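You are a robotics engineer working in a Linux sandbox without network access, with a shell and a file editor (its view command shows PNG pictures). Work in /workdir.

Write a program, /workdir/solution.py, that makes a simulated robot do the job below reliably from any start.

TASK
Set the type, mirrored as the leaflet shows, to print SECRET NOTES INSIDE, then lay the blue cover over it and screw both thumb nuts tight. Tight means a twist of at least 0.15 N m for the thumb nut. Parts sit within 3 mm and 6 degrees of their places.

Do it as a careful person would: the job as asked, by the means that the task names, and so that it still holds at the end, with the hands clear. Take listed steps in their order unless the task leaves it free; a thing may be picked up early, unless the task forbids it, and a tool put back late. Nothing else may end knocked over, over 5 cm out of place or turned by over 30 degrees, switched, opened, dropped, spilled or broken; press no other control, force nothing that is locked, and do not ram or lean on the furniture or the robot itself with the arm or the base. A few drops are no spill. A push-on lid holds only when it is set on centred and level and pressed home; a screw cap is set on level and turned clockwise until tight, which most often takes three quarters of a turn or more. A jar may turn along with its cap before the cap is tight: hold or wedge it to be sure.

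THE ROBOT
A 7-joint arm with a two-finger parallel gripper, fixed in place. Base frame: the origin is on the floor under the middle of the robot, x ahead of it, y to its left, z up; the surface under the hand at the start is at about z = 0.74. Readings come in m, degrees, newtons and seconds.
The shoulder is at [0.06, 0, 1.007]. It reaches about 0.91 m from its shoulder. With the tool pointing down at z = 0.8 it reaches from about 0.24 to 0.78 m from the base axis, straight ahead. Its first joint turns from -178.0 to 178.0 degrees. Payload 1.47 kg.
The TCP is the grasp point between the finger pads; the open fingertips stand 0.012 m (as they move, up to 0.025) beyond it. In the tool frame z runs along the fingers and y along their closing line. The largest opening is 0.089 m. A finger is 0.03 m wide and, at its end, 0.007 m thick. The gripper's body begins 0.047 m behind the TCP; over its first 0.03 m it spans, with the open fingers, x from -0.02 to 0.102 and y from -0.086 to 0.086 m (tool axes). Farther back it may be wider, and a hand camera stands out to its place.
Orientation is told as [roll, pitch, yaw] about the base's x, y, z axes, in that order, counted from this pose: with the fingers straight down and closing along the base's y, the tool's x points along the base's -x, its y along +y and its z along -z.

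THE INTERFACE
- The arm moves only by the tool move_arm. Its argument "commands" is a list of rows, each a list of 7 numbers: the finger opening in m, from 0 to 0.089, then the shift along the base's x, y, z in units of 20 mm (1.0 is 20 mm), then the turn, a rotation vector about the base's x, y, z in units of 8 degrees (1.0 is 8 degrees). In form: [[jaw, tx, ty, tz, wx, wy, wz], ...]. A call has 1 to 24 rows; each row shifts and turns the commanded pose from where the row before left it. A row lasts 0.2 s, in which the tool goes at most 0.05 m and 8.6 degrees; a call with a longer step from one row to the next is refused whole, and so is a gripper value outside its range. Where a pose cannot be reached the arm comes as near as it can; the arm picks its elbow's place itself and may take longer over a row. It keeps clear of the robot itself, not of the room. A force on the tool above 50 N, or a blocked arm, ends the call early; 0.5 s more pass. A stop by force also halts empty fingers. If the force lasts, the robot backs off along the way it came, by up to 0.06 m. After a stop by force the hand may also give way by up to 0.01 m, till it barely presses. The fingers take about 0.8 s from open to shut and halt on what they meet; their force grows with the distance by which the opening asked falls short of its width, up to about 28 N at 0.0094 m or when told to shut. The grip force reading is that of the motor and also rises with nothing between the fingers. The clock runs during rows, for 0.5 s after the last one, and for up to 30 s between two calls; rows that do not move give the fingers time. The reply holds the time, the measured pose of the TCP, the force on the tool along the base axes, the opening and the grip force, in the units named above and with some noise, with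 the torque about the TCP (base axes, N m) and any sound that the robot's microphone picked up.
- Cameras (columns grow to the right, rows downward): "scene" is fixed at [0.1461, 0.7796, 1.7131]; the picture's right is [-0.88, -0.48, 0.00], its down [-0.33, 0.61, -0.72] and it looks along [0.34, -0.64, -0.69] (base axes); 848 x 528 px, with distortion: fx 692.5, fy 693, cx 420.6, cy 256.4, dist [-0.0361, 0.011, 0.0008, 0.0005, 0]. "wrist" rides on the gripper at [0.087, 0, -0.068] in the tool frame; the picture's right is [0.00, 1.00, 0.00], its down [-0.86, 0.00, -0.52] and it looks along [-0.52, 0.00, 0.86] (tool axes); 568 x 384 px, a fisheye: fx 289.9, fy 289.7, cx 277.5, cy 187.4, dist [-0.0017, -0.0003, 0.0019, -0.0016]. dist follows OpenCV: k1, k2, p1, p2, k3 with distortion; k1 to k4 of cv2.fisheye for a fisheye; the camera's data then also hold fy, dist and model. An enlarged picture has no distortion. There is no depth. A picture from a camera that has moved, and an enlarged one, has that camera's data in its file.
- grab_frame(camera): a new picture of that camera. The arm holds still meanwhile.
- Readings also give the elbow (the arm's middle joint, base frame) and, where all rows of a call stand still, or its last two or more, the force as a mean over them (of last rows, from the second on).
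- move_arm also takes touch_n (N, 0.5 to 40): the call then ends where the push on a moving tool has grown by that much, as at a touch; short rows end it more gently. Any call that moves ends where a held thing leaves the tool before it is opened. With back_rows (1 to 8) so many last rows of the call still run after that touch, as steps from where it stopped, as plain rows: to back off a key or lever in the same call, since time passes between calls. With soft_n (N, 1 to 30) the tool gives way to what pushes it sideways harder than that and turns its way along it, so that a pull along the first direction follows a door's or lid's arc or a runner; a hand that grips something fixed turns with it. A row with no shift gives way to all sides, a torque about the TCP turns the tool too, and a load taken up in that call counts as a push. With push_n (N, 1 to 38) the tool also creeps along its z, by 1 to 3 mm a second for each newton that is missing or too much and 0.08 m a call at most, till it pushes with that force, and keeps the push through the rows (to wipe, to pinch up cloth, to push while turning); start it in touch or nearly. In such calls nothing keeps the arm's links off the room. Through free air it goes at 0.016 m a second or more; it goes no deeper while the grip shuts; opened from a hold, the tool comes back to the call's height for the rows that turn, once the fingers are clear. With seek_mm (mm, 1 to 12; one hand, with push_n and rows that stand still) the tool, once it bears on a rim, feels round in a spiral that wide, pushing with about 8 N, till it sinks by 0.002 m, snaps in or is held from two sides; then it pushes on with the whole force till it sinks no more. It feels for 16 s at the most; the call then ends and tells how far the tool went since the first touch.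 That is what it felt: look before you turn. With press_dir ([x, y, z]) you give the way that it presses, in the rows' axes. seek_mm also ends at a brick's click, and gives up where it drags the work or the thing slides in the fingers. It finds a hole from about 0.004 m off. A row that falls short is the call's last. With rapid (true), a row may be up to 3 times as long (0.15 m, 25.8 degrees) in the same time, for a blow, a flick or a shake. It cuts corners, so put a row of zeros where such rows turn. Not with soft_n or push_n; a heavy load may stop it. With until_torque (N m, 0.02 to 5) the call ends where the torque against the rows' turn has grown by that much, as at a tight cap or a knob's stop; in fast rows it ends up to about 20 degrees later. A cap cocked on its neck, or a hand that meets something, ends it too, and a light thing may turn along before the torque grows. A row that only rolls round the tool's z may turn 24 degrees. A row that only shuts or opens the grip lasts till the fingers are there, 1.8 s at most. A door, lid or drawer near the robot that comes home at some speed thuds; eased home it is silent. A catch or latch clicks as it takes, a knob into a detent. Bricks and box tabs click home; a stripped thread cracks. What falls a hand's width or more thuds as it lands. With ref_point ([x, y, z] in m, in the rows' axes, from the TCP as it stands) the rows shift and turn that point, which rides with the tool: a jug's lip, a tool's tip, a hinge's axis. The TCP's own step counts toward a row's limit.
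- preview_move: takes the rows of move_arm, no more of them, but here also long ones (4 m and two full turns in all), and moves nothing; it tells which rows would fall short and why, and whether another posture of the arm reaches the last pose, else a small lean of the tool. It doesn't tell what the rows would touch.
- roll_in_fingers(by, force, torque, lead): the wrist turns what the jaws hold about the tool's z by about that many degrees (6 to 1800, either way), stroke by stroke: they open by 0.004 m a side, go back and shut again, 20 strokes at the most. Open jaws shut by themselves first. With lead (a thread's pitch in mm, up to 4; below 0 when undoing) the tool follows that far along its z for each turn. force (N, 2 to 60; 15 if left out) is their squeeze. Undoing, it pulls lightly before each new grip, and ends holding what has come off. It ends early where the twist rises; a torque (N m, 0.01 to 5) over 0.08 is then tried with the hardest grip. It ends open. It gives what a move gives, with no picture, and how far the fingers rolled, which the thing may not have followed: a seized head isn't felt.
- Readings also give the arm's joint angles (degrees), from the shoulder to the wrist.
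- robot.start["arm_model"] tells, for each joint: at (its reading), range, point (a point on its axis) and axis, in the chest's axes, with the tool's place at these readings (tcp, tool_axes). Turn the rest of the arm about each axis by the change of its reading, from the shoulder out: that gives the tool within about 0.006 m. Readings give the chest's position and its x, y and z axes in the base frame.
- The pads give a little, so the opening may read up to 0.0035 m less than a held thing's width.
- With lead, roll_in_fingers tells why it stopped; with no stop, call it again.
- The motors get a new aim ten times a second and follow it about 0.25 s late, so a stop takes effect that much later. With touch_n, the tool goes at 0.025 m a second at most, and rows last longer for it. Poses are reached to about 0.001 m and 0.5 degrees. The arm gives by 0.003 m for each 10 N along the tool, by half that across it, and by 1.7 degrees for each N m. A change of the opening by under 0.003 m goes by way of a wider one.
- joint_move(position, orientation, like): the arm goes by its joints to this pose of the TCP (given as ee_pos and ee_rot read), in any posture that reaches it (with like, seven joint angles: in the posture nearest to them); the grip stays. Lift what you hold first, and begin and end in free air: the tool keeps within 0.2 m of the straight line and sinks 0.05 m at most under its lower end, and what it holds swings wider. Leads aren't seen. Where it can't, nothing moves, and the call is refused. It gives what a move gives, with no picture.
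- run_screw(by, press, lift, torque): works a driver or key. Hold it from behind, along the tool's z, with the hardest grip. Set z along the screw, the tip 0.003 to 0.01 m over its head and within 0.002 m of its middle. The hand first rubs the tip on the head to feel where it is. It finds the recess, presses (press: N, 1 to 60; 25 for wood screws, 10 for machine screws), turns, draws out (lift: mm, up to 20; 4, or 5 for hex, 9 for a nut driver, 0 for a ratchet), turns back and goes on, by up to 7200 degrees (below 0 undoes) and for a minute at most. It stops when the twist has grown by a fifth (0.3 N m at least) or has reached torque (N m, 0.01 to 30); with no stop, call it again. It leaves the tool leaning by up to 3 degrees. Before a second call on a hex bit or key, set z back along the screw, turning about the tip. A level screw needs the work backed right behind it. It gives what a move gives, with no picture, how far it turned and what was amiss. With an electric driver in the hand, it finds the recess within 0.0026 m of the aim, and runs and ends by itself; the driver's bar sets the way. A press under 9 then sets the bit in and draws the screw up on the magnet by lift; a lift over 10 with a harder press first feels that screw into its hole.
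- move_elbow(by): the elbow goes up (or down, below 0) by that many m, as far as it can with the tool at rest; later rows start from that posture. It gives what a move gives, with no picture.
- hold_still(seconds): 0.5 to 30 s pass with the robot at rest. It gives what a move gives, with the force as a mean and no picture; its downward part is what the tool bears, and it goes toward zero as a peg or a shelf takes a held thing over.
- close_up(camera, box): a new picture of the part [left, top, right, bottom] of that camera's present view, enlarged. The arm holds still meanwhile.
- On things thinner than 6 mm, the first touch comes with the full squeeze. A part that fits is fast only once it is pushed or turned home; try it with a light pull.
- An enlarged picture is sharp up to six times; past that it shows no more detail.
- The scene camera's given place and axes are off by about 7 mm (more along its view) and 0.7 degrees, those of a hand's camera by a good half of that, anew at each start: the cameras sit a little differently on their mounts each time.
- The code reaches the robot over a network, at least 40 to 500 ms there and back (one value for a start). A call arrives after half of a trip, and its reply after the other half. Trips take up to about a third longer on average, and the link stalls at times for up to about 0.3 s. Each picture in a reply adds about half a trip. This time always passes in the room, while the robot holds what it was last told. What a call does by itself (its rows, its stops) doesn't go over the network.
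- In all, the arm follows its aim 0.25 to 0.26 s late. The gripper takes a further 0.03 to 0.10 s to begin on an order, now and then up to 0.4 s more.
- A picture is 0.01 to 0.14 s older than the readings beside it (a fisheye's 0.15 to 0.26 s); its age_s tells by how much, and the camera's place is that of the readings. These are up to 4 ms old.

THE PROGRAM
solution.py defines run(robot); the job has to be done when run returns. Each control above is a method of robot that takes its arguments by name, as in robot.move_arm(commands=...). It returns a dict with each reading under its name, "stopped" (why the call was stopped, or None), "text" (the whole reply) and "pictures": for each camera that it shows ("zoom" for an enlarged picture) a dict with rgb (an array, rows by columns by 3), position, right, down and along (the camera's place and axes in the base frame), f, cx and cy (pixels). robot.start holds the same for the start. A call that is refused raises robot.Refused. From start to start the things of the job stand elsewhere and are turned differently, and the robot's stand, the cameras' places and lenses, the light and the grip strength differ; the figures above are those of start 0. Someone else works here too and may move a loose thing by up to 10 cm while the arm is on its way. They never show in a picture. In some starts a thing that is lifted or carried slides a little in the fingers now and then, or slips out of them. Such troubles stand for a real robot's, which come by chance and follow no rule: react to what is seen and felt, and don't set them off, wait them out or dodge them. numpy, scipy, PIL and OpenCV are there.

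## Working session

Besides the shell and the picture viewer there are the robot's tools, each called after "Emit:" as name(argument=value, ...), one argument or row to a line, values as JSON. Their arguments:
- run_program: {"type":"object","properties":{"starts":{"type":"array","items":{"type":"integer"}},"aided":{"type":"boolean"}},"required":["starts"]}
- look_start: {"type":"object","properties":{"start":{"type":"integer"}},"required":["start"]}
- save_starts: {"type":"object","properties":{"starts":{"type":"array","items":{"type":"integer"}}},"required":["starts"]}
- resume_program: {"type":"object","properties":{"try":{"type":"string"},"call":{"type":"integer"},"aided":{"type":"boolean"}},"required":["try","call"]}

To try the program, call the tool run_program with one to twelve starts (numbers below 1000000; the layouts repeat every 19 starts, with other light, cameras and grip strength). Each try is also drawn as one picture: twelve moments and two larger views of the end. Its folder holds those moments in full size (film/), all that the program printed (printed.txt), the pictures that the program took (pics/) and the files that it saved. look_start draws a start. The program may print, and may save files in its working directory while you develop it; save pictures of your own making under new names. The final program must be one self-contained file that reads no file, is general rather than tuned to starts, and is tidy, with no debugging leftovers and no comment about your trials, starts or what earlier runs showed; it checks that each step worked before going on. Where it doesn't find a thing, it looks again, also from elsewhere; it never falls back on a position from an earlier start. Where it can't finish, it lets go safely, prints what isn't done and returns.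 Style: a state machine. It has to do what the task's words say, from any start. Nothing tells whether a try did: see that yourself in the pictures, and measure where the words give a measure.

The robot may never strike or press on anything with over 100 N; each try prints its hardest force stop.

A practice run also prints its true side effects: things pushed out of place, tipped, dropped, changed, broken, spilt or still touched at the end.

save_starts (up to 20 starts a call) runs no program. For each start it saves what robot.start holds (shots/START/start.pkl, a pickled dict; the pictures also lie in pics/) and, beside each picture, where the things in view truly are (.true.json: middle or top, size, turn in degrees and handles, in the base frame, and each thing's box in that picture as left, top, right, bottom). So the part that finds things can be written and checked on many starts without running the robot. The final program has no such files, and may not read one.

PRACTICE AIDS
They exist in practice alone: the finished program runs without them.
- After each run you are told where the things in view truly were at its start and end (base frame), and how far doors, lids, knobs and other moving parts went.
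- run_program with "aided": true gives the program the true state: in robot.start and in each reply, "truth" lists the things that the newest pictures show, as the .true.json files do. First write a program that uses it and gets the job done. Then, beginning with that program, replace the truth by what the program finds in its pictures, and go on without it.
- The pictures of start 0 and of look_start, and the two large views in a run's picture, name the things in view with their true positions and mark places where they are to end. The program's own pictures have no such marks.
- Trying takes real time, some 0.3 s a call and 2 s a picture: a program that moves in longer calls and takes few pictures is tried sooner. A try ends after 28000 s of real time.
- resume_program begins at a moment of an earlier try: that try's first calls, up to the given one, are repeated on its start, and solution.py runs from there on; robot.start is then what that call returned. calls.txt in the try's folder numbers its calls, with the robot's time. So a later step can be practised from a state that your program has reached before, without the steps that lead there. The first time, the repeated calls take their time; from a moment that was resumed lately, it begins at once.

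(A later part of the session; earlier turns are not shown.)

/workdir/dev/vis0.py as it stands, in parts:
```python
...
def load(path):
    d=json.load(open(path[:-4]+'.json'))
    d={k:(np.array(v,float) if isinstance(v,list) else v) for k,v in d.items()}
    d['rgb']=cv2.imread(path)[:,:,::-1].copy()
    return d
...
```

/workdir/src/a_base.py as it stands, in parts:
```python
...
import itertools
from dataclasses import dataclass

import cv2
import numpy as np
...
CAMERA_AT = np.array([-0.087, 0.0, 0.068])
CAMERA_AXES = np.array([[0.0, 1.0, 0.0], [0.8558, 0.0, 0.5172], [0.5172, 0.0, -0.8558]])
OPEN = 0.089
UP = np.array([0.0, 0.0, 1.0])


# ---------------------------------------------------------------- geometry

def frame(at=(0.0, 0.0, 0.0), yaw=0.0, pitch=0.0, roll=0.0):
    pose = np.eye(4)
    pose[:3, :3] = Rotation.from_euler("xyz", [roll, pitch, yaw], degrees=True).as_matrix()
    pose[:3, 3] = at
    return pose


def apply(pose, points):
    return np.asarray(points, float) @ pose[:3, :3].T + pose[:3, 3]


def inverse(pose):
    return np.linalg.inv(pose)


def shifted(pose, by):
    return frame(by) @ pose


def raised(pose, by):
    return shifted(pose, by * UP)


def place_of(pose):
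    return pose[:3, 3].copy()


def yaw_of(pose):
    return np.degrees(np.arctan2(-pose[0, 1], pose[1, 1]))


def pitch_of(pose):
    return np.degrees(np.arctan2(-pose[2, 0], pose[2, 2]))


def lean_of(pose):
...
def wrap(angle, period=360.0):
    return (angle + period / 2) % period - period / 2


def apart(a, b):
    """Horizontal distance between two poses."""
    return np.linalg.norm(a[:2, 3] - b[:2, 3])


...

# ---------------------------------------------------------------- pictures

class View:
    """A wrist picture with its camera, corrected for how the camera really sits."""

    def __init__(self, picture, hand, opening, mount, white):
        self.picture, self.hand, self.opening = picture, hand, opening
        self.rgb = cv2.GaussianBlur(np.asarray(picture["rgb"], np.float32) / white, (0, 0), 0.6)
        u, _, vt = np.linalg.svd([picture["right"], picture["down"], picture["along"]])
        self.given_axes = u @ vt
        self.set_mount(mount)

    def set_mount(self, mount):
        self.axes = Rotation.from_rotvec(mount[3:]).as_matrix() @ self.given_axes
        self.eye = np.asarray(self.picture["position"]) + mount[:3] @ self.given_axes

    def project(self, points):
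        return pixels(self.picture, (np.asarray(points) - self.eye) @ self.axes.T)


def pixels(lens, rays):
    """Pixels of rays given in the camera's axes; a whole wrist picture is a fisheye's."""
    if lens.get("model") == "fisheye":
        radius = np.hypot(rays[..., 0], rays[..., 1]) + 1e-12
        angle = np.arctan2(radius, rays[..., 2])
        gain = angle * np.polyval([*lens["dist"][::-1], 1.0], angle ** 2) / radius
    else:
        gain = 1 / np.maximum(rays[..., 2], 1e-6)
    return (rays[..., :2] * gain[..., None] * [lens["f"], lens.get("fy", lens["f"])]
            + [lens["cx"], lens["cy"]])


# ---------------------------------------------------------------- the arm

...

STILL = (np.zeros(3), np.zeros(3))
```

```bash
cd /workdir; python3 - <<'E'
s=open('src/a_base.py').read()
head=s[:s.index('# ---------------------------------------------------------------- pictures')]
arm=s[s.index('# ---------------------------------------------------------------- the arm'):]
head=head.replace('''UP = np.array([0.0, 0.0, 1.0])
''','''UP = np.array([0.0, 0.0, 1.0])
STILL = (np.zeros(3), np.zeros(3))

# The plate: x runs along the lines from left to right, y towards the first line
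LINES = ("SECRET", "NOTES", "INSIDE")
CELLS = [(letter, ((len(word) - 1) / 2 - i) * 0.022, (1 - row) * 0.037)
         for row, word in enumerate(LINES) for i, letter in enumerate(word)]
PLATE_HALF, PLATE_TOP, CELL_HALF, CELL_FLOOR = (0.116, 0.056), 0.015, (0.0097, 0.0117), 0.008
STUD_X, STUD_TOP = 0.098, 0.032

# The loose things, each with its origin in the middle of its underside
FOOT = ((-0.0093, -0.0113, 0.0), (0.0093, 0.0113, 0.007))
STEM = ((-0.0078, -0.0097, 0.007), (0.0078, 0.0097, 0.028))
RUBBER = ((-0.0073, -0.00855, 0.028), (0.0073, 0.00855, 0.030))
LETTER_HEIGHT = 0.031
NUT_RADIUS, NUT_HEIGHT = 0.0135, 0.012
COVER_BODY, COVER_TAB, COVER_THICK, COVER_REST = (0.074, 0.054), (0.116, 0.021), 0.004, 0.012
LEAFLET_HALF, LEAFLET_SLOPE, LEAFLET_LEAN = 0.212, 0.305, 30.0

# Outlines of the mirrored letters in tenths of a mm; a second outline is a hole
GLYPHS = {
    "S": "-22 -69 -39 -61 -47 -53 -54 -33 -52 -11 -48 -4 -35 7 -19 13 10 19 17 24 20 32 14 41 3 44"
         " -16 43 -44 35 -44 63 -4 70 14 70 27 67 41 60 51 47 54 34 52 14 47 5 37 -3 22 -10"
         " -10 -18 -16 -23 -18 -30 -16 -37 -12 -40 0 -44 23 -42 52 -32 52 -61 18 -70 -8 -70",
    "E": "-50 -70 -50 -42 12 -42 12 -11 -43 -11 -43 17 12 17 12 42 -47 42 -47 70 50 70 50 -70",
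    "C": "-57 -61 -57 -30 -26 -42 -12 -42 0 -38 10 -32 18 -19 20 0 18 19 10 32 0 38 -12 42 -26 42"
         " -57 30 -57 61 -34 69 -9 70 15 67 31 59 48 42 58 14 58 -14 48 -42 31 -59 15 -67 -9 -70"
         " -34 -69",
    "R": "-61 -70 -42 -27 -35 -15 -26 -6 -38 7 -44 19 -45 41 -37 56 -24 66 -6 70 60 70 60 -70"
         " 24 -70 24 -18 9 -18 3 -21 -5 -30 -24 -70 | -3 12 10 8 24 8 24 43 2 42 -6 37 -9 24",
    "T": "-18 -70 -18 42 -61 42 -61 70 61 70 61 42 18 42 18 -70",
    "N": "-62 -70 -62 70 -27 70 -27 -18 22 70 62 70 62 -70 27 -70 27 18 -22 -70",
    "O": "-13 -70 -37 -60 -54 -40 -62 -13 -62 13 -54 40 -37 60 -13 70 13 70 37 60 54 40 62 13"
         " 62 -13 54 -40 37 -60 13 -70 | -7 -43 7 -43 20 -33 28 -10 28 10 20 33 7 43 -7 43 -20 33"
         " -28 10 -28 -10 -20 -33",
    "I": "-18 -70 -18 70 18 70 18 -70",
    "D": "-34 -59 -50 -43 -57 -29 -62 0 -57 29 -50 43 -34 59 -18 66 0 70 61 70 61 -70 0 -70"
         " -18 -66 | 6 -42 26 -42 26 42 6 42 -10 35 -20 24 -25 0 -20 -24 -10 -35",
}
SAME_BOTH_WAYS = "NOI"
''').replace('from dataclasses import dataclass\n','from dataclasses import dataclass\nfrom functools import cache\n')
head=head.rstrip()+'''


def corners(box):
    return np.array(list(itertools.product(*zip(*box))))


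def grid(*axes):
    return np.stack(np.meshgrid(*axes, indexing="ij"), -1).reshape(-1, len(axes))


def circle(radius, z, count=24):
    angle = np.arange(count) * 2 * np.pi / count
    return np.stack([radius * np.cos(angle), radius * np.sin(angle), np.full(count, z)], 1)


def fingertip(opening):
    """How far the fingertips stand beyond the TCP."""
    return np.interp(opening, [0.02, 0.04, 0.06, OPEN], [0.0254, 0.0241, 0.0211, 0.012])


def hand_boxes(opening):
    """The hand as boxes: fingertips, fingers, their links and the body, then what lies behind."""
    half, tip, links = opening / 2, fingertip(opening), 0.052 + 0.4 * opening
    return np.array([
        ((-0.015, half, -tip), (0.015, half + 0.007, 0.018 - tip)),
        ((-0.015, -half - 0.007, -tip), (0.015, -half, 0.018 - tip)),
        ((-0.016, half, 0.018 - tip), (0.016, half + 0.017, 0.05)),
        ((-0.016, -half - 0.017, 0.018 - tip), (0.016, -half, 0.05)),
        ((-0.016, -links, 0.035), (0.016, links, 0.08)),
        ((-0.025, -0.052, 0.047), (0.025, 0.052, 0.08)),
        ((-0.038, -links, 0.08), (0.057, links, 0.14)),
        ((-0.110, -0.020, 0.05), (-0.030, 0.020, 0.125)),
        ((-0.060, -0.060, 0.14), (0.060, 0.060, 0.30))])


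'''
open('src/a_base.py','w').write(head)
open('src/c_arm.py','w').write(arm.replace('\n\nSTILL = (np.zeros(3), np.zeros(3))\n','\n\n'))
E
cat > src/b_vision.py <<'E'
# ---------------------------------------------------------------- pictures

def pixels(lens, rays):
    """Pixels of rays given in the camera's axes; a whole wrist picture is a fisheye's."""
    if lens.get("model") == "fisheye":
        radius = np.hypot(rays[..., 0], rays[..., 1]) + 1e-12
        angle = np.arctan2(radius, rays[..., 2])
        gain = angle * np.polyval([*lens["dist"][::-1], 1.0], angle ** 2) / radius
    else:
        gain = 1 / np.maximum(rays[..., 2], 1e-3)
    return (rays[..., :2] * gain[..., None] * [lens["f"], lens.get("fy", lens["f"])]
            + [lens["cx"], lens["cy"]])


class View:
    """A wrist picture with its camera, corrected for how the camera really sits."""

    def __init__(self, picture, hand, opening, mount, white):
        self.picture, self.hand, self.opening = picture, hand, opening
        rgb = cv2.GaussianBlur(np.asarray(picture["rgb"], np.float32) / white, (0, 0), 0.6)
        self.grey = rgb.mean(2)
        self.light = np.log(self.grey + 12)
        self.warmth = (rgb[..., 0] - rgb[..., 2]) / (rgb[..., 0] + rgb[..., 2] + 16)
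        self.blue = np.clip(-self.warmth, 0, None)
        u, _, vt = np.linalg.svd([picture["right"], picture["down"], picture["along"]])
        self.given_axes = u @ vt
        self.set_mount(mount)
        self.clear = np.ones(self.grey.shape, np.float32)
        for box in hand_boxes(opening)[:6]:
            self.hide(apply(hand, corners(box + [[-0.001], [0.001]])))

    def set_mount(self, mount):
        self.axes = Rotation.from_rotvec(mount[3:]).as_matrix() @ self.given_axes
        self.eye = np.asarray(self.picture["position"]) + mount[:3] @ self.given_axes

    def project(self, points):
        return pixels(self.picture, (np.asarray(points) - self.eye) @ self.axes.T)

    def scale(self, point):
        """Pixels for each m at that point."""
        return self.picture["f"] / np.linalg.norm(point - self.eye, axis=-1)

    def silhouette(self, points):
        mask = np.zeros(self.grey.shape, np.uint8)
        hull = cv2.convexHull(np.round(self.project(points) * 8).astype(np.int32))
        return cv2.fillConvexPoly(mask, hull, 1, shift=3) > 0

    def hide(self, points):
        """Mark what a convex thing with these corners covers."""
        self.clear[self.silhouette(points)] = 0

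    def sample(self, channel, points):
        return read(channel, self.project(points))

    def sees(self, points):
        return self.sample(self.clear, points) > 0.99

    def chart(self, channel, middle, half, step):
        """A channel and its clear part as seen from straight above, x to the right, y down."""
        line = np.arange(-round(half / step), round(half / step) + 1) * step
        points = np.stack([*np.meshgrid(line, line), np.zeros((len(line),) * 2)], -1) + middle
        uv = self.project(points).astype(np.float32)
        return (cv2.remap(channel, uv, None, cv2.INTER_LINEAR, borderMode=cv2.BORDER_REPLICATE),
                cv2.remap(self.clear, uv, None, cv2.INTER_LINEAR) > 0.99, points)

    def footprint(self, z):
        """Middle and half width of what an enlarged picture shows at that height."""
        lens = self.picture
        height, width = self.grey.shape
        rays = np.c_[(grid([0, width], [0, height]) - [lens["cx"], lens["cy"]]) / lens["f"],
                     np.ones(4)] @ self.axes
        rays[:, 2] = np.minimum(rays[:, 2], -0.5 * np.hypot(rays[:, 0], rays[:, 1]))
        ground = self.eye + rays * ((z - self.eye[2]) / rays[:, 2:])
        return (ground.min(0) + ground.max(0)) / 2, np.ptp(ground, axis=0).max() / 2


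def read(channel, uv):
    return map_coordinates(channel, [uv[..., 1], uv[..., 0]], order=1)


# ---------------------------------------------------------------- fitting outlines

def sides(half, z, middle=(0.0, 0.0), spacing=0.005):
    """Points on a level rectangle, each with its outward direction."""
    edges = []
    for axis, sign in itertools.product((0, 1), (1, -1)):
        count = int(2 * half[1 - axis] / spacing)
        part = np.zeros((count, 2, 3))
        part[:, 0] = (*middle, z)
        part[:, 0, axis] += sign * half[axis]
        part[:, 0, 1 - axis] += np.linspace(-1, 1, count) * (half[1 - axis] - 0.003)
        part[:, 1, axis] = sign
        edges.append(part)
    return np.concatenate(edges)


def facing(view, pose, edges):
    """How squarely the wall under each edge faces the camera, below 0 if it is turned away."""
    sight = apply(inverse(pose), view.eye) - edges[:, 0]
    return (sight * edges[:, 1]).sum(1) / np.linalg.norm(sight, axis=1)


def inward(edges):
    return edges * [[1], [-1]]


def lowered_walls(view, pose, edges, thickness):
    """The silhouette of a slab: its lower edge where its wall is seen, else its upper one."""
    edges = edges.copy()
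    edges[facing(view, pose, edges) > 0, 0, 2] -= thickness
    return edges


PLATE_RIM = sides(PLATE_HALF, PLATE_TOP)
CELL_RIMS = np.concatenate([sides(CELL_HALF, PLATE_TOP, (x, y), 0.0045) for _, x, y in CELLS])


def plate_edges(view, pose):
    """The plate's edges that show well from here, with the direction in which it gets lighter."""
    wall = -facing(view, pose, CELL_RIMS) * 0.006 * view.scale(place_of(pose))
    return np.concatenate([PLATE_RIM[facing(view, pose, PLATE_RIM) < 0], CELL_RIMS[wall > 2.5]])


@cache
def cover_rim():
    body, tab = sides(COVER_BODY, COVER_THICK), sides(COVER_TAB, COVER_THICK)
    slots = [sides((0.011 * len(word) - 0.0015, 0.0105), COVER_THICK, (0, (1 - row) * 0.037))
             for row, word in enumerate(LINES)]
    return np.concatenate([body[abs(body[:, 0, 1]) > COVER_TAB[1] + 0.002],
                           tab[abs(tab[:, 0, 0]) > COVER_BODY[0] + 0.002], *map(inward, slots)])


def cover_edges(view, pose):
    return inward(lowered_walls(view, pose, cover_rim(), COVER_THICK))


def nut_edges(view, pose):
    rim = np.stack([circle(NUT_RADIUS - 0.0003, NUT_HEIGHT - 0.0005, 72), circle(1, 0, 72)], 1)
    return inward(lowered_walls(view, pose, rim, NUT_HEIGHT - 0.001))


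def trace(view, channel, pose, edges, reach, contrast):
    """Find each edge across its direction; gives the points found, their pixels and normals."""
    points, rising = apply(pose, edges[:, 0]), edges[:, 1] @ pose[:3, :3].T
    uv = view.project(points)
    along = view.project(points + 1e-4 * np.cross(pose[:3, 2], rising)) - uv
    along /= np.linalg.norm(along, axis=1, keepdims=True)
    normal = along[:, ::-1] * [-1, 1]
    normal *= np.sign(((view.project(points + 1e-4 * rising) - uv) * normal).sum(1))[:, None]
    reach = max(2.0, reach * view.scale(place_of(pose)))
    steps = np.arange(-reach, reach + 0.01, 0.25)
    line = uv[:, None] + steps[:, None] * normal[:, None]
    profile = sum(read(channel, line + k * along[:, None]) for k in (-1.5, 0, 1.5)) / 3
    slope = gaussian_filter1d(np.gradient(profile, steps, axis=1), 2, axis=1)
    seen = (read(view.clear, line) > 0.99).all(1)
    peak = slope.argmax(1).clip(1, len(steps) - 2)
    a, b, c = (slope[np.arange(len(peak)), peak + k] for k in (-1, 0, 1))
    offset = steps[peak] + 0.25 * np.clip(0.5 * (a - c) / (a - 2 * b + c - 1e-9), -1, 1)
    good = seen & (b > contrast) & (peak > 1) & (peak < len(steps) - 2)
    return edges[good, 0], (uv + offset[:, None] * normal)[good], normal[good], seen.sum()


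def misfit(view, pose, found):
    points, uv, normal, _ = found
    return ((view.project(apply(pose, points)) - uv) * normal).sum(1)


def nudged(pose, change, freedoms):
    """The pose moved in its own axes; freedoms 0 to 5 are x, y, z, roll, pitch and yaw."""
    full = np.zeros(6)
    full[list(freedoms)] = change
    return pose @ frame(full[:3] / 1000, *full[:2:-1])


LEVEL, FREE = (0, 1, 5), (0, 1, 2, 3, 4, 5)


def fit_edges(view, channel, pose, edges_of, freedoms, reaches, contrast=0.02, slack=0.0003):
    """Fit a thing's edges; gives its pose, the share of its edges that fit and what was found."""
    for reach in reaches:
        found = trace(view, channel, pose, edges_of(view, pose), reach, contrast)
        if len(found[0]) < 12:
            return pose, 0.0, found
        tolerance = max(0.7, slack * view.scale(place_of(pose)))
        change = least_squares(
            lambda x: np.r_[misfit(view, nudged(pose, x, freedoms), found), 0.05 * x],
            np.zeros(len(freedoms)), loss="cauchy", f_scale=tolerance * max(0.5, reach / 0.003)).x
        pose = nudged(pose, change, freedoms)
    return pose, (abs(misfit(view, pose, found)) < tolerance).sum() / found[3], found


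def search(view, channel, edges, z, middle, half, yaws, step=0.002):
    """The level pose at which a flat outline best matches the picture."""
    image, clear, points = view.chart(channel, (*middle[:2], z + edges[0, 0, 2]), half, step)
    slopes = np.stack(np.gradient(cv2.GaussianBlur(image, (0, 0), 1.5))[::-1], -1)
    slopes /= np.linalg.norm(slopes, axis=-1, keepdims=True) + 0.015
    slopes *= cv2.erode(clear.astype(np.uint8), np.ones((7, 7)))[..., None]
    size = int(np.linalg.norm(edges[:, 0, :2], axis=1).max() / step) + 2
    best = (-1.0, None)
    for yaw in yaws:
        turned = apply(frame(yaw=yaw), edges)
        column, row = np.round(turned[:, 0, :2] / step).astype(int).T + size
        stencil = np.zeros((2 * size + 1, 2 * size + 1, 2), np.float32)
        stencil[row, column] = turned[:, 1, :2] / len(edges)
        score = sum(cv2.filter2D(slopes[..., k], -1, stencil[..., k],
                                 borderType=cv2.BORDER_CONSTANT) for k in (0, 1))
        if score.max() > best[0]:
            best = (score.max(), frame((*points.reshape(-1, 3)[score.argmax(), :2], z), yaw))
    return best[1], best[0]


# ---------------------------------------------------------------- finding the things

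def find_plate(view, table, middle, half):
    return search(view, view.light, PLATE_RIM, table, middle, half, np.arange(-180, 0, 2.5))


def find_cover(view, z, middle, half):
    return search(view, view.blue, inward(cover_rim()), z, middle, half, np.arange(-180, 0, 2.5))


def find_leaflet(view, table):
    """The leaflet's face, with the origin in the middle of its lower edge, by its blue figure."""
    def is_blue(x, y):
        return (((abs(x) < 0.136) & (abs(y - 0.179) < 0.089) | (abs(x) < 0.192) & (abs(y - 0.179) < 0.032))
                & (np.hypot(abs(x) - 0.167, y - 0.179) > 0.021))

    spots = grid(np.linspace(-0.21, 0.21, 29), np.linspace(0.06, 0.29, 16), [0.0])
    wanted = is_blue(spots[:, 0], spots[:, 1]).astype(float)
    wanted = (wanted - wanted.mean()) / np.linalg.norm(wanted - wanted.mean())
    blue = cv2.morphologyEx((view.blue > 0.2).astype(np.float32), cv2.MORPH_CLOSE, np.ones((31, 31)))
    blue = cv2.GaussianBlur(blue, (0, 0), 3)
    best = (0.0, None)
    places = grid(np.arange(0.6, 1.05, 0.015), np.arange(-0.5, 0.5, 0.015), [table])
    for yaw in range(-110, -69, 5):
        face = frame(yaw=yaw, roll=90 - LEAFLET_LEAN)
        seen = view.sample(blue, places[:, None] + apply(face, spots))
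        score = seen @ wanted / (np.linalg.norm(seen - seen.mean(1, keepdims=True), axis=1) + 1)
        if score.max() > best[0]:
            best = (score.max(), shifted(face, places[score.argmax()]))
    if best[0] < 0.5:
        return None
    panel = sides((0.197, 0.095), 0.0, (0, 0.178), 0.01)
    pose, share, _ = fit_edges(view, view.light, best[1], lambda *_: panel, (0, 1, 2, 4, 5),
                               (0.02, 0.012, 0.006, 0.004), slack=0.003)
    return pose if share > 0.5 else best[1]


@cache
def glyph(letter):
    """The letter as a picture of ink, 0.1 mm to the pixel, with y running down."""
    ink = np.zeros((241, 241), np.uint8)
    outlines = [np.array(part.split(), np.int32).reshape(-1, 2) + 120
                for part in GLYPHS[letter].split("|")]
    return cv2.GaussianBlur(cv2.fillPoly(ink, outlines, 1).astype(np.float32), (0, 0), 3)


def unit(values):
    values = values - values.mean(-1, keepdims=True)
    return values / (np.linalg.norm(values, axis=-1, keepdims=True) + 1e-9)


BLOT = grid(*[np.linspace(-0.011, 0.011, 29)] * 2, [0.0])
FACE = grid(np.linspace(-0.0068, 0.0068, 35), np.linspace(-0.008, 0.008, 41), [LETTER_HEIGHT])


def ink_at(letter, points):
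    return read(glyph(letter), points[..., :2] * 1e4 + 120)


@cache
def blot_shapes():
    """Each letter at every turn around its centre of ink."""
    names, shapes = [], []
    for letter in GLYPHS:
        ink = ink_at(letter, BLOT)
        centre = ink @ BLOT / ink.sum()
        for yaw in range(0, 180 if letter in SAME_BOTH_WAYS else 360, 6):
            names.append((letter, yaw, centre))
            shapes.append(unit(ink_at(letter, apply(frame(centre, -yaw), BLOT))))
    return names, np.array(shapes)


def fit_letter(view, letter, pose, freedoms=LEVEL):
    """Fit a block by the letter on its top; gives the pose and the likeness, 1 at best."""
    paper = -unit(ink_at(letter, FACE))
    grey = cv2.GaussianBlur(view.grey, (0, 0), max(0.3, 0.0002 * view.scale(place_of(pose))))

    def error(x):
        return unit(read(grey, view.project(apply(nudged(pose, x - 10, freedoms), FACE)))) - paper

    fit = least_squares(error, np.full(len(freedoms), 10.0), diff_step=0.005, max_nfev=15)
    return nudged(pose, fit.x - 10, freedoms), 1 - fit.cost


@dataclass
class Thing:
    kind: str
    pose: np.ndarray
    score: float = 0.0


def block_corners(pose):
    return apply(pose, np.concatenate([corners(FOOT), corners(STEM), corners(RUBBER)]))


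def is_wooden(view, pose):
    flanks = (view.silhouette(block_corners(pose)) & (view.clear > 0)
              & ~view.silhouette(apply(pose, corners(RUBBER))))
    return flanks.sum() > 8 and np.mean(view.warmth[flanks] > 0.2) > 0.45


def find_blocks(view, table):
    """The blocks that stand on the table, each with its letter."""
    step = 0.0004
    grey, clear, points = view.chart(view.grey, *view.footprint(table + LETTER_HEIGHT), step)
    paper = cv2.dilate(cv2.GaussianBlur(grey, (0, 0), 1), np.ones((21, 21)))
    names, shapes = blot_shapes()
    blocks = []
    for darker in (0.6, 0.45, 0.72):
        count, labels, stats, _ = cv2.connectedComponentsWithStats(
            ((grey < darker * paper) & clear).astype(np.uint8), connectivity=4)
        for label in range(1, count):
            left, top, width, height, area = stats[label]
            if not (30e-6 < area * step ** 2 < 160e-6 and 0.010 < max(width, height) * step < 0.021):
                continue
            part = np.s_[top:top + height, left:left + width]
            centre = points[part][labels[part] == label].mean(0)
            if any(apart(frame(centre), block.pose) < 0.012 for block in blocks):
                continue
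            blot = np.pad(labels[part] == label, 1).astype(float)
            likeness = shapes @ unit(read(blot, (BLOT + centre - points[top, left])[:, :2] / step + 1))
            tried, fits = [], []
            for index in np.argsort(-likeness)[:30]:
                letter, yaw, ink = names[index]
                if likeness[index] < max(0.65, likeness.max() - 0.1) or any(
                        letter == other and abs(wrap(yaw - turn)) < 30 for other, turn in tried):
                    continue
                tried.append((letter, yaw))
                guess = frame((*centre[:2], table), yaw) @ frame(-ink)
                fits.append(Thing(letter, *fit_letter(view, letter, guess)))
            best = max(fits, key=lambda fit: fit.score, default=None)
            if (best and best.score > 0.85 and view.sees(apply(best.pose, FACE[::7])).all()
                    and is_wooden(view, best.pose)):
                blocks.append(best)
    return blocks


E
cat > dev/off.py <<'E'
import sys,json,glob,time,os; import numpy as np, cv2
import types
S=types.ModuleType('S'); sys.modules['S']=S
exec(''.join(open(f).read() for f in sorted(glob.glob('/workdir/src/[a-z]_*.py'))),S.__dict__)
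globals().update({k:v for k,v in S.__dict__.items() if not k.startswith('__')})
def pic(path):
    d=json.load(open(path[:-4]+'.json')); d['rgb']=cv2.imread(path)[:,:,::-1].copy(); return d
def view(path,opening=0.089,mount=np.zeros(6),white=np.ones(3,np.float32)):
    d=pic(path); u,_,vt=np.linalg.svd([d['right'],d['down'],d['along']]); R=(u@vt).T@CAMERA_AXES
    h=np.eye(4); h[:3,:3]=R; h[:3,3]=d['position']-R@CAMERA_AT
    return View(d,h,opening,np.asarray(mount),np.asarray(white,np.float32))
def white_of(path):
    rgb=pic(path)['rgb'][60:230,120:450].reshape(-1,3).astype(np.float32); w=np.median(rgb/(rgb.mean(1,keepdims=True)+1e-3),0); return w
def draw(v,pts,img=None,col=(255,0,255)):
    img=v.picture['rgb'].copy() if img is None else img
    for p in v.project(pts):
        if np.all(np.abs(p)<1e4): cv2.circle(img,(int(round(p[0]*8)),int(round(p[1]*8))),8,col,-1,cv2.LINE_AA,3)
    return img
def sheet(ims,cols,out='dev/m.png',scale=1.0):
    h=max(i.shape[0] for i in ims); w=max(i.shape[1] for i in ims)
    ims=[np.pad(i,((0,h-i.shape[0]),(0,w-i.shape[1]),(0,0))) for i in ims]
    while len(ims)%cols: ims.append(ims[0]*0)
    m=np.vstack([np.hstack(ims[k:k+cols]) for k in range(0,len(ims),cols)])
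    if scale!=1: m=cv2.resize(m,None,fx=scale,fy=scale,interpolation=cv2.INTER_AREA)
    cv2.imwrite(out,m[:,:,::-1])
E
cat > dev/t11.py <<'E'
from off import *
ims=[]
for s in range(10):
    d=f'runs/008_start{s}/pics/'; W=sorted(glob.glob(d+'*_wrist.png'))[1:]; Z=sorted(glob.glob(d+'*_zoom.png'))
    w=white_of(W[0]); v=view(W[0],white=w); t=time.time()
    p,sc=find_plate(v,0.74,(0.56,0.05),0.5); t1=time.time()-t
    c,sc2=find_cover(v,0.752,(0.6,0.05),0.5)
    v2=view(W[1],white=w); t=time.time(); L=find_leaflet(v2,0.74); t2=time.time()-t
    print(s,w.round(2),'plate',place_of(p).round(3),yaw_of(p).round(1),round(float(sc),2),'cover',place_of(c).round(3),yaw_of(c).round(1),round(float(sc2),2),'leaf',None if L is None else (place_of(L).round(3),yaw_of(L).round(1)),round(t1,1),round(t2,1))
    im=draw(v2,apply(L,sides((LEAFLET_HALF,LEAFLET_SLOPE/2),0,(0,LEAFLET_SLOPE/2),0.02)[:,0])); draw(v2,apply(p,PLATE_RIM[::3,0]),im); draw(v2,apply(c,cover_rim()[::3,0]),im,(0,255,0)); ims.append(im)
    B=[]; t=time.time()
    for f in Z:
        for b in find_blocks(view(f,white=w),0.74):
            o=[x for x in B if apart(x.pose,b.pose)<0.02]
            if o and o[0].kind!=b.kind: print('  conflict',o[0].kind,b.kind,o[0].score,b.score)
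            if not o: B.append(b)
    print('  ',len(B),''.join(sorted(b.kind for b in B)),np.sort([b.score for b in B]).round(2)[:4],round(time.time()-t,1))
sheet(ims,4,scale=0.75)
E
python3 dev/t11.py
```

```text
0 [1.03 1.02 0.95] plate [ 0.564 -0.012  0.74 ] -90.0 0.65 cover [ 0.716 -0.01   0.752] -95.0 0.76 leaf (array([0.836, 0.048, 0.734]), np.float64(-85.6)) 2.5 4.5
   18 CDEEEEIIINNORSSSTT [0.87 0.94 0.94 0.95] 23.1
1 [1.03 1.02 0.95] plate [0.566 0.082 0.74 ] -90.0 0.64 cover [0.712 0.08  0.752] -90.0 0.78 leaf (array([0.844, 0.09 , 0.742]), np.float64(-87.9)) 2.8 4.5
   17 CDEEEEIIINNORSSTT [0.85 0.88 0.95 0.95] 11.3
2 [1.04 1.01 0.95] plate [0.52  0.086 0.74 ] -90.0 0.64 cover [0.664 0.086 0.752] -90.0 0.77 leaf (array([0.796, 0.085, 0.738]), np.float64(-90.3)) 2.9 4.3
   17 DEEEEIIIINNORSSST [0.85 0.87 0.94 0.95] 13.1
3 [1.02 1.02 0.96] plate [0.522 0.08  0.74 ] -90.0 0.7 cover [0.666 0.08  0.752] -90.0 0.77 leaf (array([0.797, 0.053, 0.745]), np.float64(-88.4)) 3.1 4.2
   15 CDEEEIINNORSSTT [0.92 0.93 0.95 0.95] 15.5
4 [1.05 1.02 0.93] plate [ 0.928 -0.166  0.74 ] -92.5 0.64 cover [ 0.672 -0.06   0.752] -92.5 0.76 leaf (array([ 0.797, -0.12 ,  0.738]), np.float64(-93.1)) 4.0 3.4
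   16 CDEEEEINNORSSSTT [0.94 0.94 0.95 0.95] 16.1
5 [0.99 0.99 1.02] plate [0.932 0.1   0.74 ] -90.0 0.63 cover [ 0.662 -0.006  0.752] -90.0 0.77 leaf (array([ 0.803, -0.001,  0.734]), np.float64(-89.6)) 3.9 4.4
   15 CEEEEIINNORSSTT [0.95 0.95 0.96 0.96] 19.8
6 [1.02 1.   0.98] plate [ 0.574 -0.114  0.74 ] -90.0 0.76 cover [ 0.706 -0.12   0.752] -90.0 0.77 leaf (array([ 0.85 , -0.139,  0.736]), np.float64(-88.5)) 2.6 4.1
   15 CDEEEIINNORSSTT [0.91 0.91 0.92 0.93] 19.5
7 [1.05 1.03 0.92] plate [0.568 0.084 0.74 ] -90.0 0.6 cover [0.732 0.09  0.752] -80.0 0.79 leaf (array([0.85 , 0.036, 0.748]), np.float64(-89.5)) 2.7 4.6
   17 CDEEEEIINNORSSSTT [0.97 0.97 0.98 0.98] 15.5
8 [1.07 1.   0.92] plate [ 0.564 -0.016  0.74 ] -90.0 0.62 cover [ 0.712 -0.018  0.752] -90.0 0.8 leaf (array([ 0.844, -0.001,  0.747]), np.float64(-90.3)) 2.4 4.4
   18 CDEEEEIIINNORSSSTT [0.87 0.95 0.95 0.95] 17.3
9 [1.03 1.01 0.96] plate [ 0.93  -0.126  0.74 ] -90.0 0.66 cover [ 0.676 -0.074  0.752] -92.5 0.8 leaf (array([ 0.79 , -0.089,  0.742]), np.float64(-89.0)) 2.5 4.0
   17 CDEEEEIINNORSSSTT [0.98 0.98 0.98 0.98] 21.1
```

```bash
cd /workdir; cat > dev/t12.py <<'E'
from off import *
import cProfile,pstats
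ims=[]
pr=cProfile.Profile()
for s in (0,3,5):
    d=f'runs/008_start{s}/pics/'; W=sorted(glob.glob(d+'*_wrist.png'))[1:]; Z=sorted(glob.glob(d+'*_zoom.png'))
    w=white_of(W[0])
    for f in Z:
        v=view(f,white=w); im=v.picture['rgb'].copy()
        pr.enable(); B=find_blocks(v,0.74); pr.disable()
        for b in B:
            p=v.project(place_of(b.pose)+[0,0,0.03]); cv2.putText(im,'%s %.2f'%(b.kind,b.score),(int(p[0])-40,int(p[1])-22),0,0.9,(255,0,0),2)
        im[v.clear==0]//=2
        ims.append(im)
sheet(ims,6,scale=0.5)
pstats.Stats(pr).sort_stats('cumtime').print_stats(12)
E
python3 dev/t12.py | cut -c1-150 | grep -v '^$' | head -20
```

```text
         5963060 function calls (5954940 primitive calls) in 53.574 seconds
   Ordered by: cumulative time
   List reduced from 304 to 12 due to restriction <12>
   ncalls  tottime  percall  cumtime  percall filename:lineno(function)
       24    0.836    0.035   53.573    2.232 <string>:494(find_blocks)
      784    0.038    0.000   45.984    0.059 <string>:465(fit_letter)
    35658    0.642    0.000   30.746    0.001 <string>:470(error)
```

View /workdir/dev/m.png

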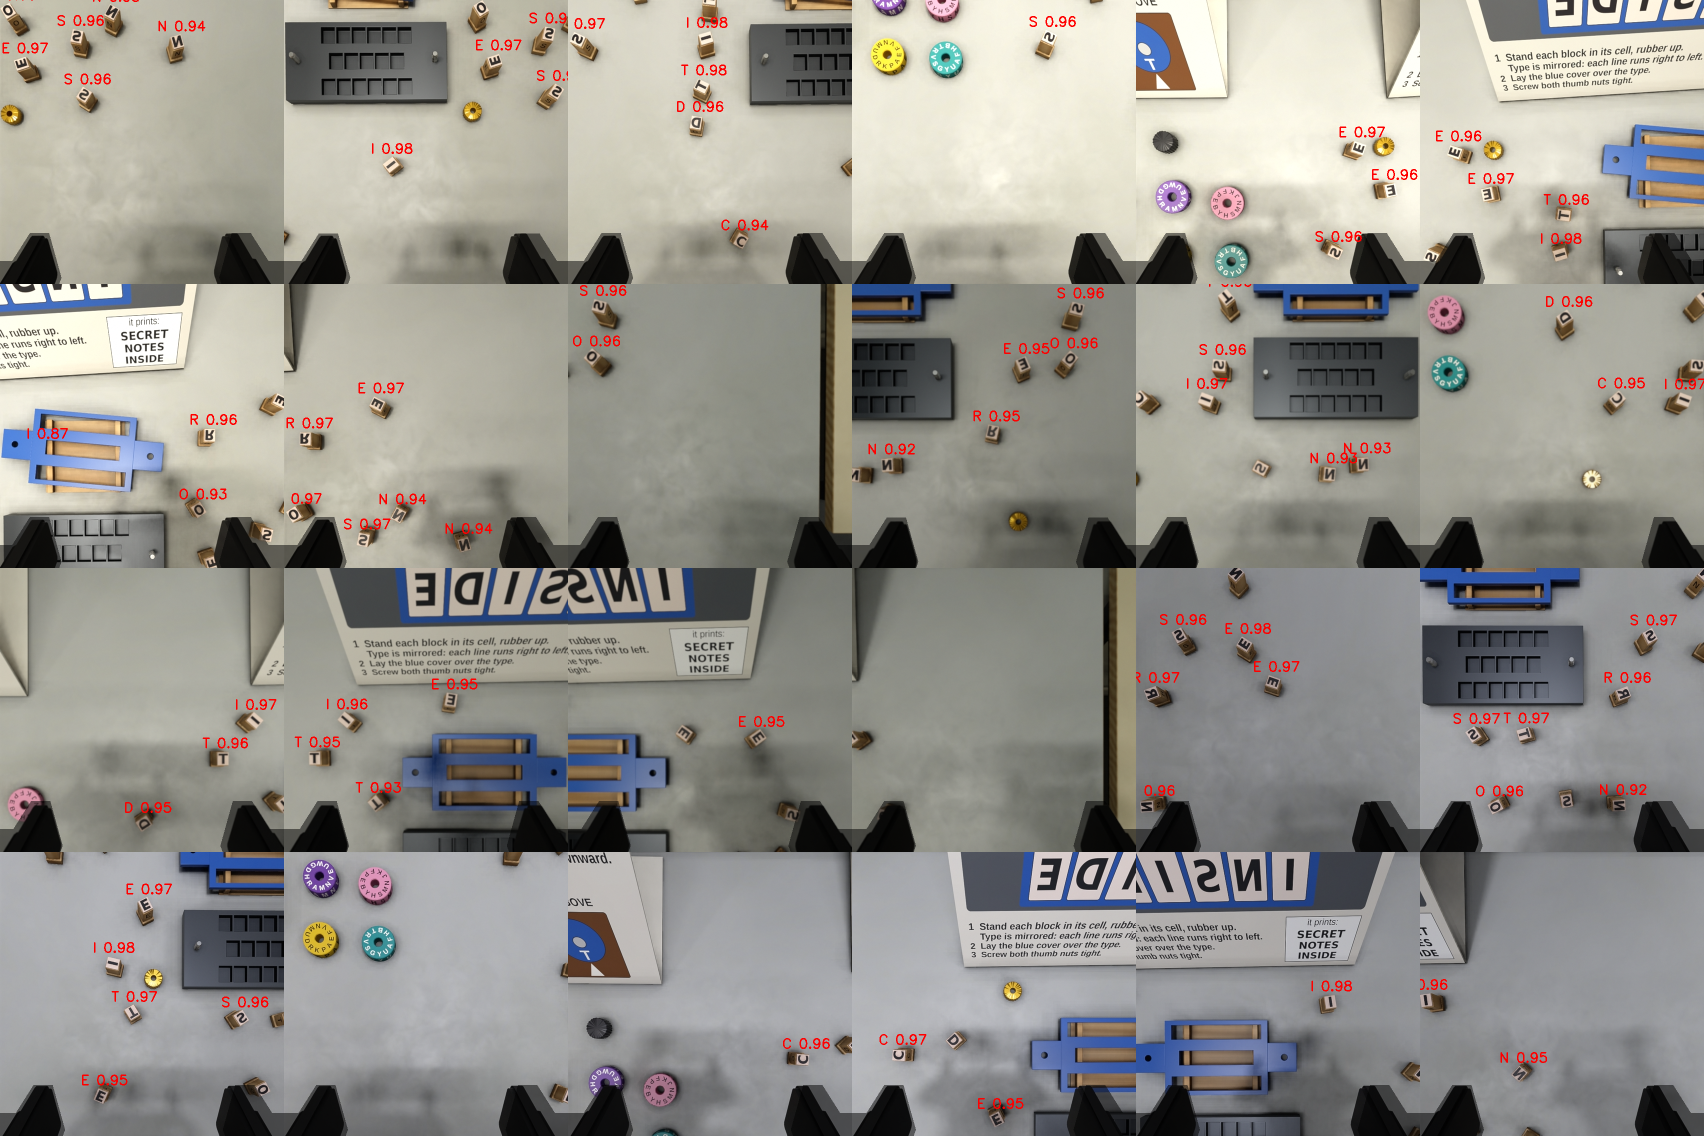

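```bash
cd /workdir; python3 - <<'E'
s=open('src/b_vision.py').read()
s=s.replace('''FACE = grid(np.linspace(-0.0068, 0.0068, 35), np.linspace(-0.008, 0.008, 41), [LETTER_HEIGHT])''','''FACE = grid(np.linspace(-0.0068, 0.0068, 28), np.linspace(-0.008, 0.008, 33), [LETTER_HEIGHT])''')
a=s.index('def fit_letter'); b=s.index('@dataclass')
s=s[:a]+'''def fit_letter(view, letter, pose):
    """Fit a standing block by the letter on its top; gives the pose and the likeness, 1 at best."""
    paper = -unit(ink_at(letter, FACE))
    trials = np.array([apply(nudged(np.eye(4), change, LEVEL), FACE)
                       for change in np.r_[np.zeros((1, 3)), PROBES, -PROBES]])
    for _ in range(6):
        seen = unit(view.sample(view.grey, apply(pose, trials)))
        change = np.linalg.lstsq((seen[1:4] - seen[4:]).T / 2, paper - seen[0], rcond=None)[0]
        pose = nudged(pose, np.clip(change, -3, 3) @ PROBES, LEVEL)
    return pose, unit(view.sample(view.grey, apply(pose, FACE))) @ paper


'''+s[b:]
s=s.replace('''

def ink_at(letter''','''PROBES = np.diag([0.2, 0.2, 1.5])


def ink_at(letter''')
a=s.index('def is_wooden'); 
s=s[:a]+'''def is_wooden(view, pose):
    """Whether wood shows where the block's flanks would, as far as they can be seen."""
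    top = view.silhouette(apply(pose, corners(RUBBER) * [1.1, 1.1, 1]))
    flanks = view.silhouette(block_corners(pose)) & (view.clear > 0) & ~top
    if view.blue[top].mean() > 0.06:
        return False
    return flanks.sum() < 0.3 * top.sum() or np.mean(view.warmth[flanks] > 0.2) > 0.45


def read_letter(view, blot, centre, table):
    """The block that best explains a dark blot around that centre, or None."""
    names, shapes = blot_shapes()
    likeness = shapes @ unit(blot)
    tried, fits = [], []
    for index in np.argsort(-likeness)[:30]:
        letter, yaw, ink = names[index]
        if likeness[index] < max(0.7, likeness.max() - 0.1):
            break
        if all(letter != other or abs(wrap(yaw - turn)) > 30 for other, turn in tried):
            tried.append((letter, yaw))
            guess = frame((*centre[:2], table), yaw) @ frame(-ink)
            fits.append(Thing(letter, *fit_letter(view, letter, guess)))
    return max(fits, key=lambda fit: fit.score, default=None)


def find_blocks(view, table):
    """The blocks that stand on the table, each with its letter."""
    step = 0.0004
    area = view.footprint(table + LETTER_HEIGHT)
    grey, clear, points = view.chart(view.grey, *area, step)
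    wood = cv2.blur(np.float32(view.chart(view.warmth, *area, step)[0] > 0.15), (65, 65))
    paper = cv2.dilate(cv2.GaussianBlur(grey, (0, 0), 1), np.ones((21, 21)))
    blocks = []
    for darker in (0.6, 0.45, 0.72):
        count, labels, stats, centres = cv2.connectedComponentsWithStats(
            np.uint8((grey < darker * paper) & clear), connectivity=4)
        for label in range(1, count):
            width, height, size = stats[label, 2:] * [step, step, step ** 2]
            column, row = centres[label].astype(int)
            centre = points[row, column]
            if (not (30e-6 < size < 160e-6 and 0.010 < max(width, height) < 0.021)
                    or wood[row, column] < 0.02
                    or any(apart(frame(centre), block.pose) < 0.012 for block in blocks)):
                continue
            spots = np.round(BLOT[:, :2] / step + centres[label]).astype(int).clip(0, len(grey) - 1)
            block = read_letter(view, 1.0 * (labels[spots[:, 1], spots[:, 0]] == label), centre, table)
            if (block and block.score > 0.88 and view.sees(apply(block.pose, FACE[::5])).all()
                    and is_wooden(view, block.pose)):
                blocks.append(block)
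    return blocks


def nut_corners(pose):
    return apply(pose, np.r_[circle(NUT_RADIUS, 0), circle(NUT_RADIUS, NUT_HEIGHT)])


def find_nuts(view, z):
    """The nuts that lie at that height: round, of the right size, yellow and with a hole."""
    step = 0.001
    warmth, clear, points = view.chart(view.warmth, *view.footprint(z + NUT_HEIGHT), step)
    radius = np.hypot(*np.mgrid[-24:25, -24:25]) * step
    rim, around = (0.010 < radius) & (radius < 0.013), (0.018 < radius) & (radius < 0.024)
    score = cv2.filter2D(np.clip(warmth, 0, 0.9) * clear, -1, rim / rim.sum() - around / around.sum())
    peaks = (score > 0.2) & (score == cv2.dilate(score, np.ones((21, 21))))
    nuts = []
    for centre in points[peaks]:
        pose, share, _ = fit_edges(view, view.warmth, frame((*centre[:2], z)), nut_edges, (0, 1),
                                   (0.005, 0.003, 0.002), contrast=0.01, slack=0.0007)
        outline = view.silhouette(nut_corners(pose))
        brass = np.percentile(view.warmth[outline], 90) if outline.any() else 0
        DEBUG.append((place_of(pose).round(3), round(share,2), round(float(brass),2), round(float(score[peaks][len(nuts)]),2), view.sees(nut_corners(pose)).mean()))  #DBG
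        nuts.append(Thing("nut", pose, share))
    return nuts
DEBUG=[]  #DBG


'''
open('src/b_vision.py','w').write(s)
E
cat > dev/t11.py <<'E'
from off import *
ims=[]
for s in range(10):
    d=f'runs/008_start{s}/pics/'; W=sorted(glob.glob(d+'*_wrist.png'))[1:]; Z=sorted(glob.glob(d+'*_zoom.png'))
    w=white_of(W[0]); B=[]; t=time.time()
    for f in Z:
        v=view(f,white=w)
        for b in find_blocks(v,0.74):
            o=[x for x in B if apart(x.pose,b.pose)<0.02]
            if o and o[0].kind!=b.kind: print('  conflict',o[0].kind,b.kind,o[0].score,b.score)
            if not o: B.append(b)
        DEBUG.clear()
        for n,dbg in zip(find_nuts(v,0.74),DEBUG):
            if n.score>0.45:
                c=v.project(place_of(n.pose)+[0,0,0.006]); im=cv2.resize(cv2.getRectSubPix(v.picture['rgb'],(70,70),tuple(c)),(140,140))
                cv2.putText(im,'%.2f %.2f %.2f'%dbg[1:4],(2,14),0,0.5,(255,0,0),1);cv2.putText(im,'%d %.2f'%(s,dbg[4]),(2,134),0,0.5,(255,0,0),1); ims.append((n.score,im))
    print(s,len(B),''.join(sorted(b.kind for b in B)),np.sort([b.score for b in B]).round(2)[:4],round(time.time()-t,1))
sheet([i for _,i in sorted(ims,key=lambda x:-x[0])][:72],12)
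E
python3 dev/t11.py
```

```text
0 17 CDEEEEIINNORSSSTT [0.94 0.95 0.95 0.96] 9.3
1 17 CDEEEEIINNORSSSTT [0.95 0.95 0.96 0.96] 6.6
2 17 CDEEEEIINNORSSSTT [0.94 0.95 0.95 0.96] 7.4
3 17 CDEEEEIINNORSSSTT [0.93 0.93 0.95 0.95] 7.6
4 17 CDEEEEIINNORSSSTT [0.94 0.94 0.95 0.95] 7.4
5 15 CEEEEIINNORSSTT [0.95 0.95 0.96 0.96] 8.0
6 17 CDEEEEIINNORSSSTT [0.91 0.91 0.92 0.93] 7.6
7 17 CDEEEEIINNORSSSTT [0.97 0.97 0.98 0.98] 8.3
8 17 CDEEEEIINNORSSSTT [0.95 0.95 0.95 0.95] 7.9
9 17 CDEEEEIINNORSSSTT [0.98 0.98 0.98 0.98] 8.5
```

View /workdir/dev/m.png

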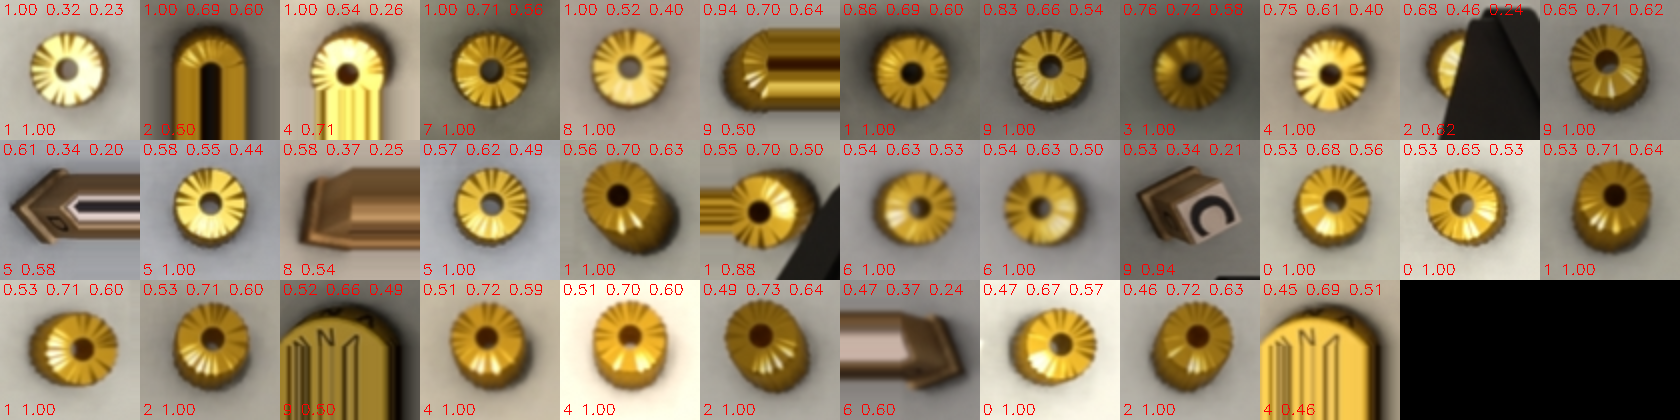

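```bash
cd /workdir; cat > dev/t13.py <<'E'
from off import *
fix=np.load('dev/fix0.npy')[:6]; ims=[]
for n,op,z in (('004',0.089,0.74),('006',0.089,0.74),('052',0.045,0.74),('057',0.0267,None),('062',0.0267,None),('073',0.04,None)):
    v=view(f'runs/006_start0/pics/{n}_zoom.png',op,fix,[1.03,1.02,0.95])
    if z:
        p,sh,fd=fit_edges(v,v.warmth,frame((0.4978,-0.1727,z)),nut_edges,(0,1),(0.005,0.003,0.002),0.004,0.0007); print(place_of(p),sh)
        im=draw(v,apply(p,np.r_[circle(0.0135,0,48),circle(0.0135,0.012,48),circle(0.0042,0.012)]))
        for q in fd[1]: cv2.circle(im,(int(q[0]),int(q[1])),1,(0,255,0),-1)
    else: im=v.picture['rgb']
    ims.append(im)
sheet(ims,3)
E
python3 dev/t13.py
```

```text
[ 0.49867134 -0.17345195  0.74      ] 0.8333333333333334
[ 0.49845366 -0.17337164  0.74      ] 0.9583333333333334
[ 0.4978 -0.1727  0.74  ] 0.0
```

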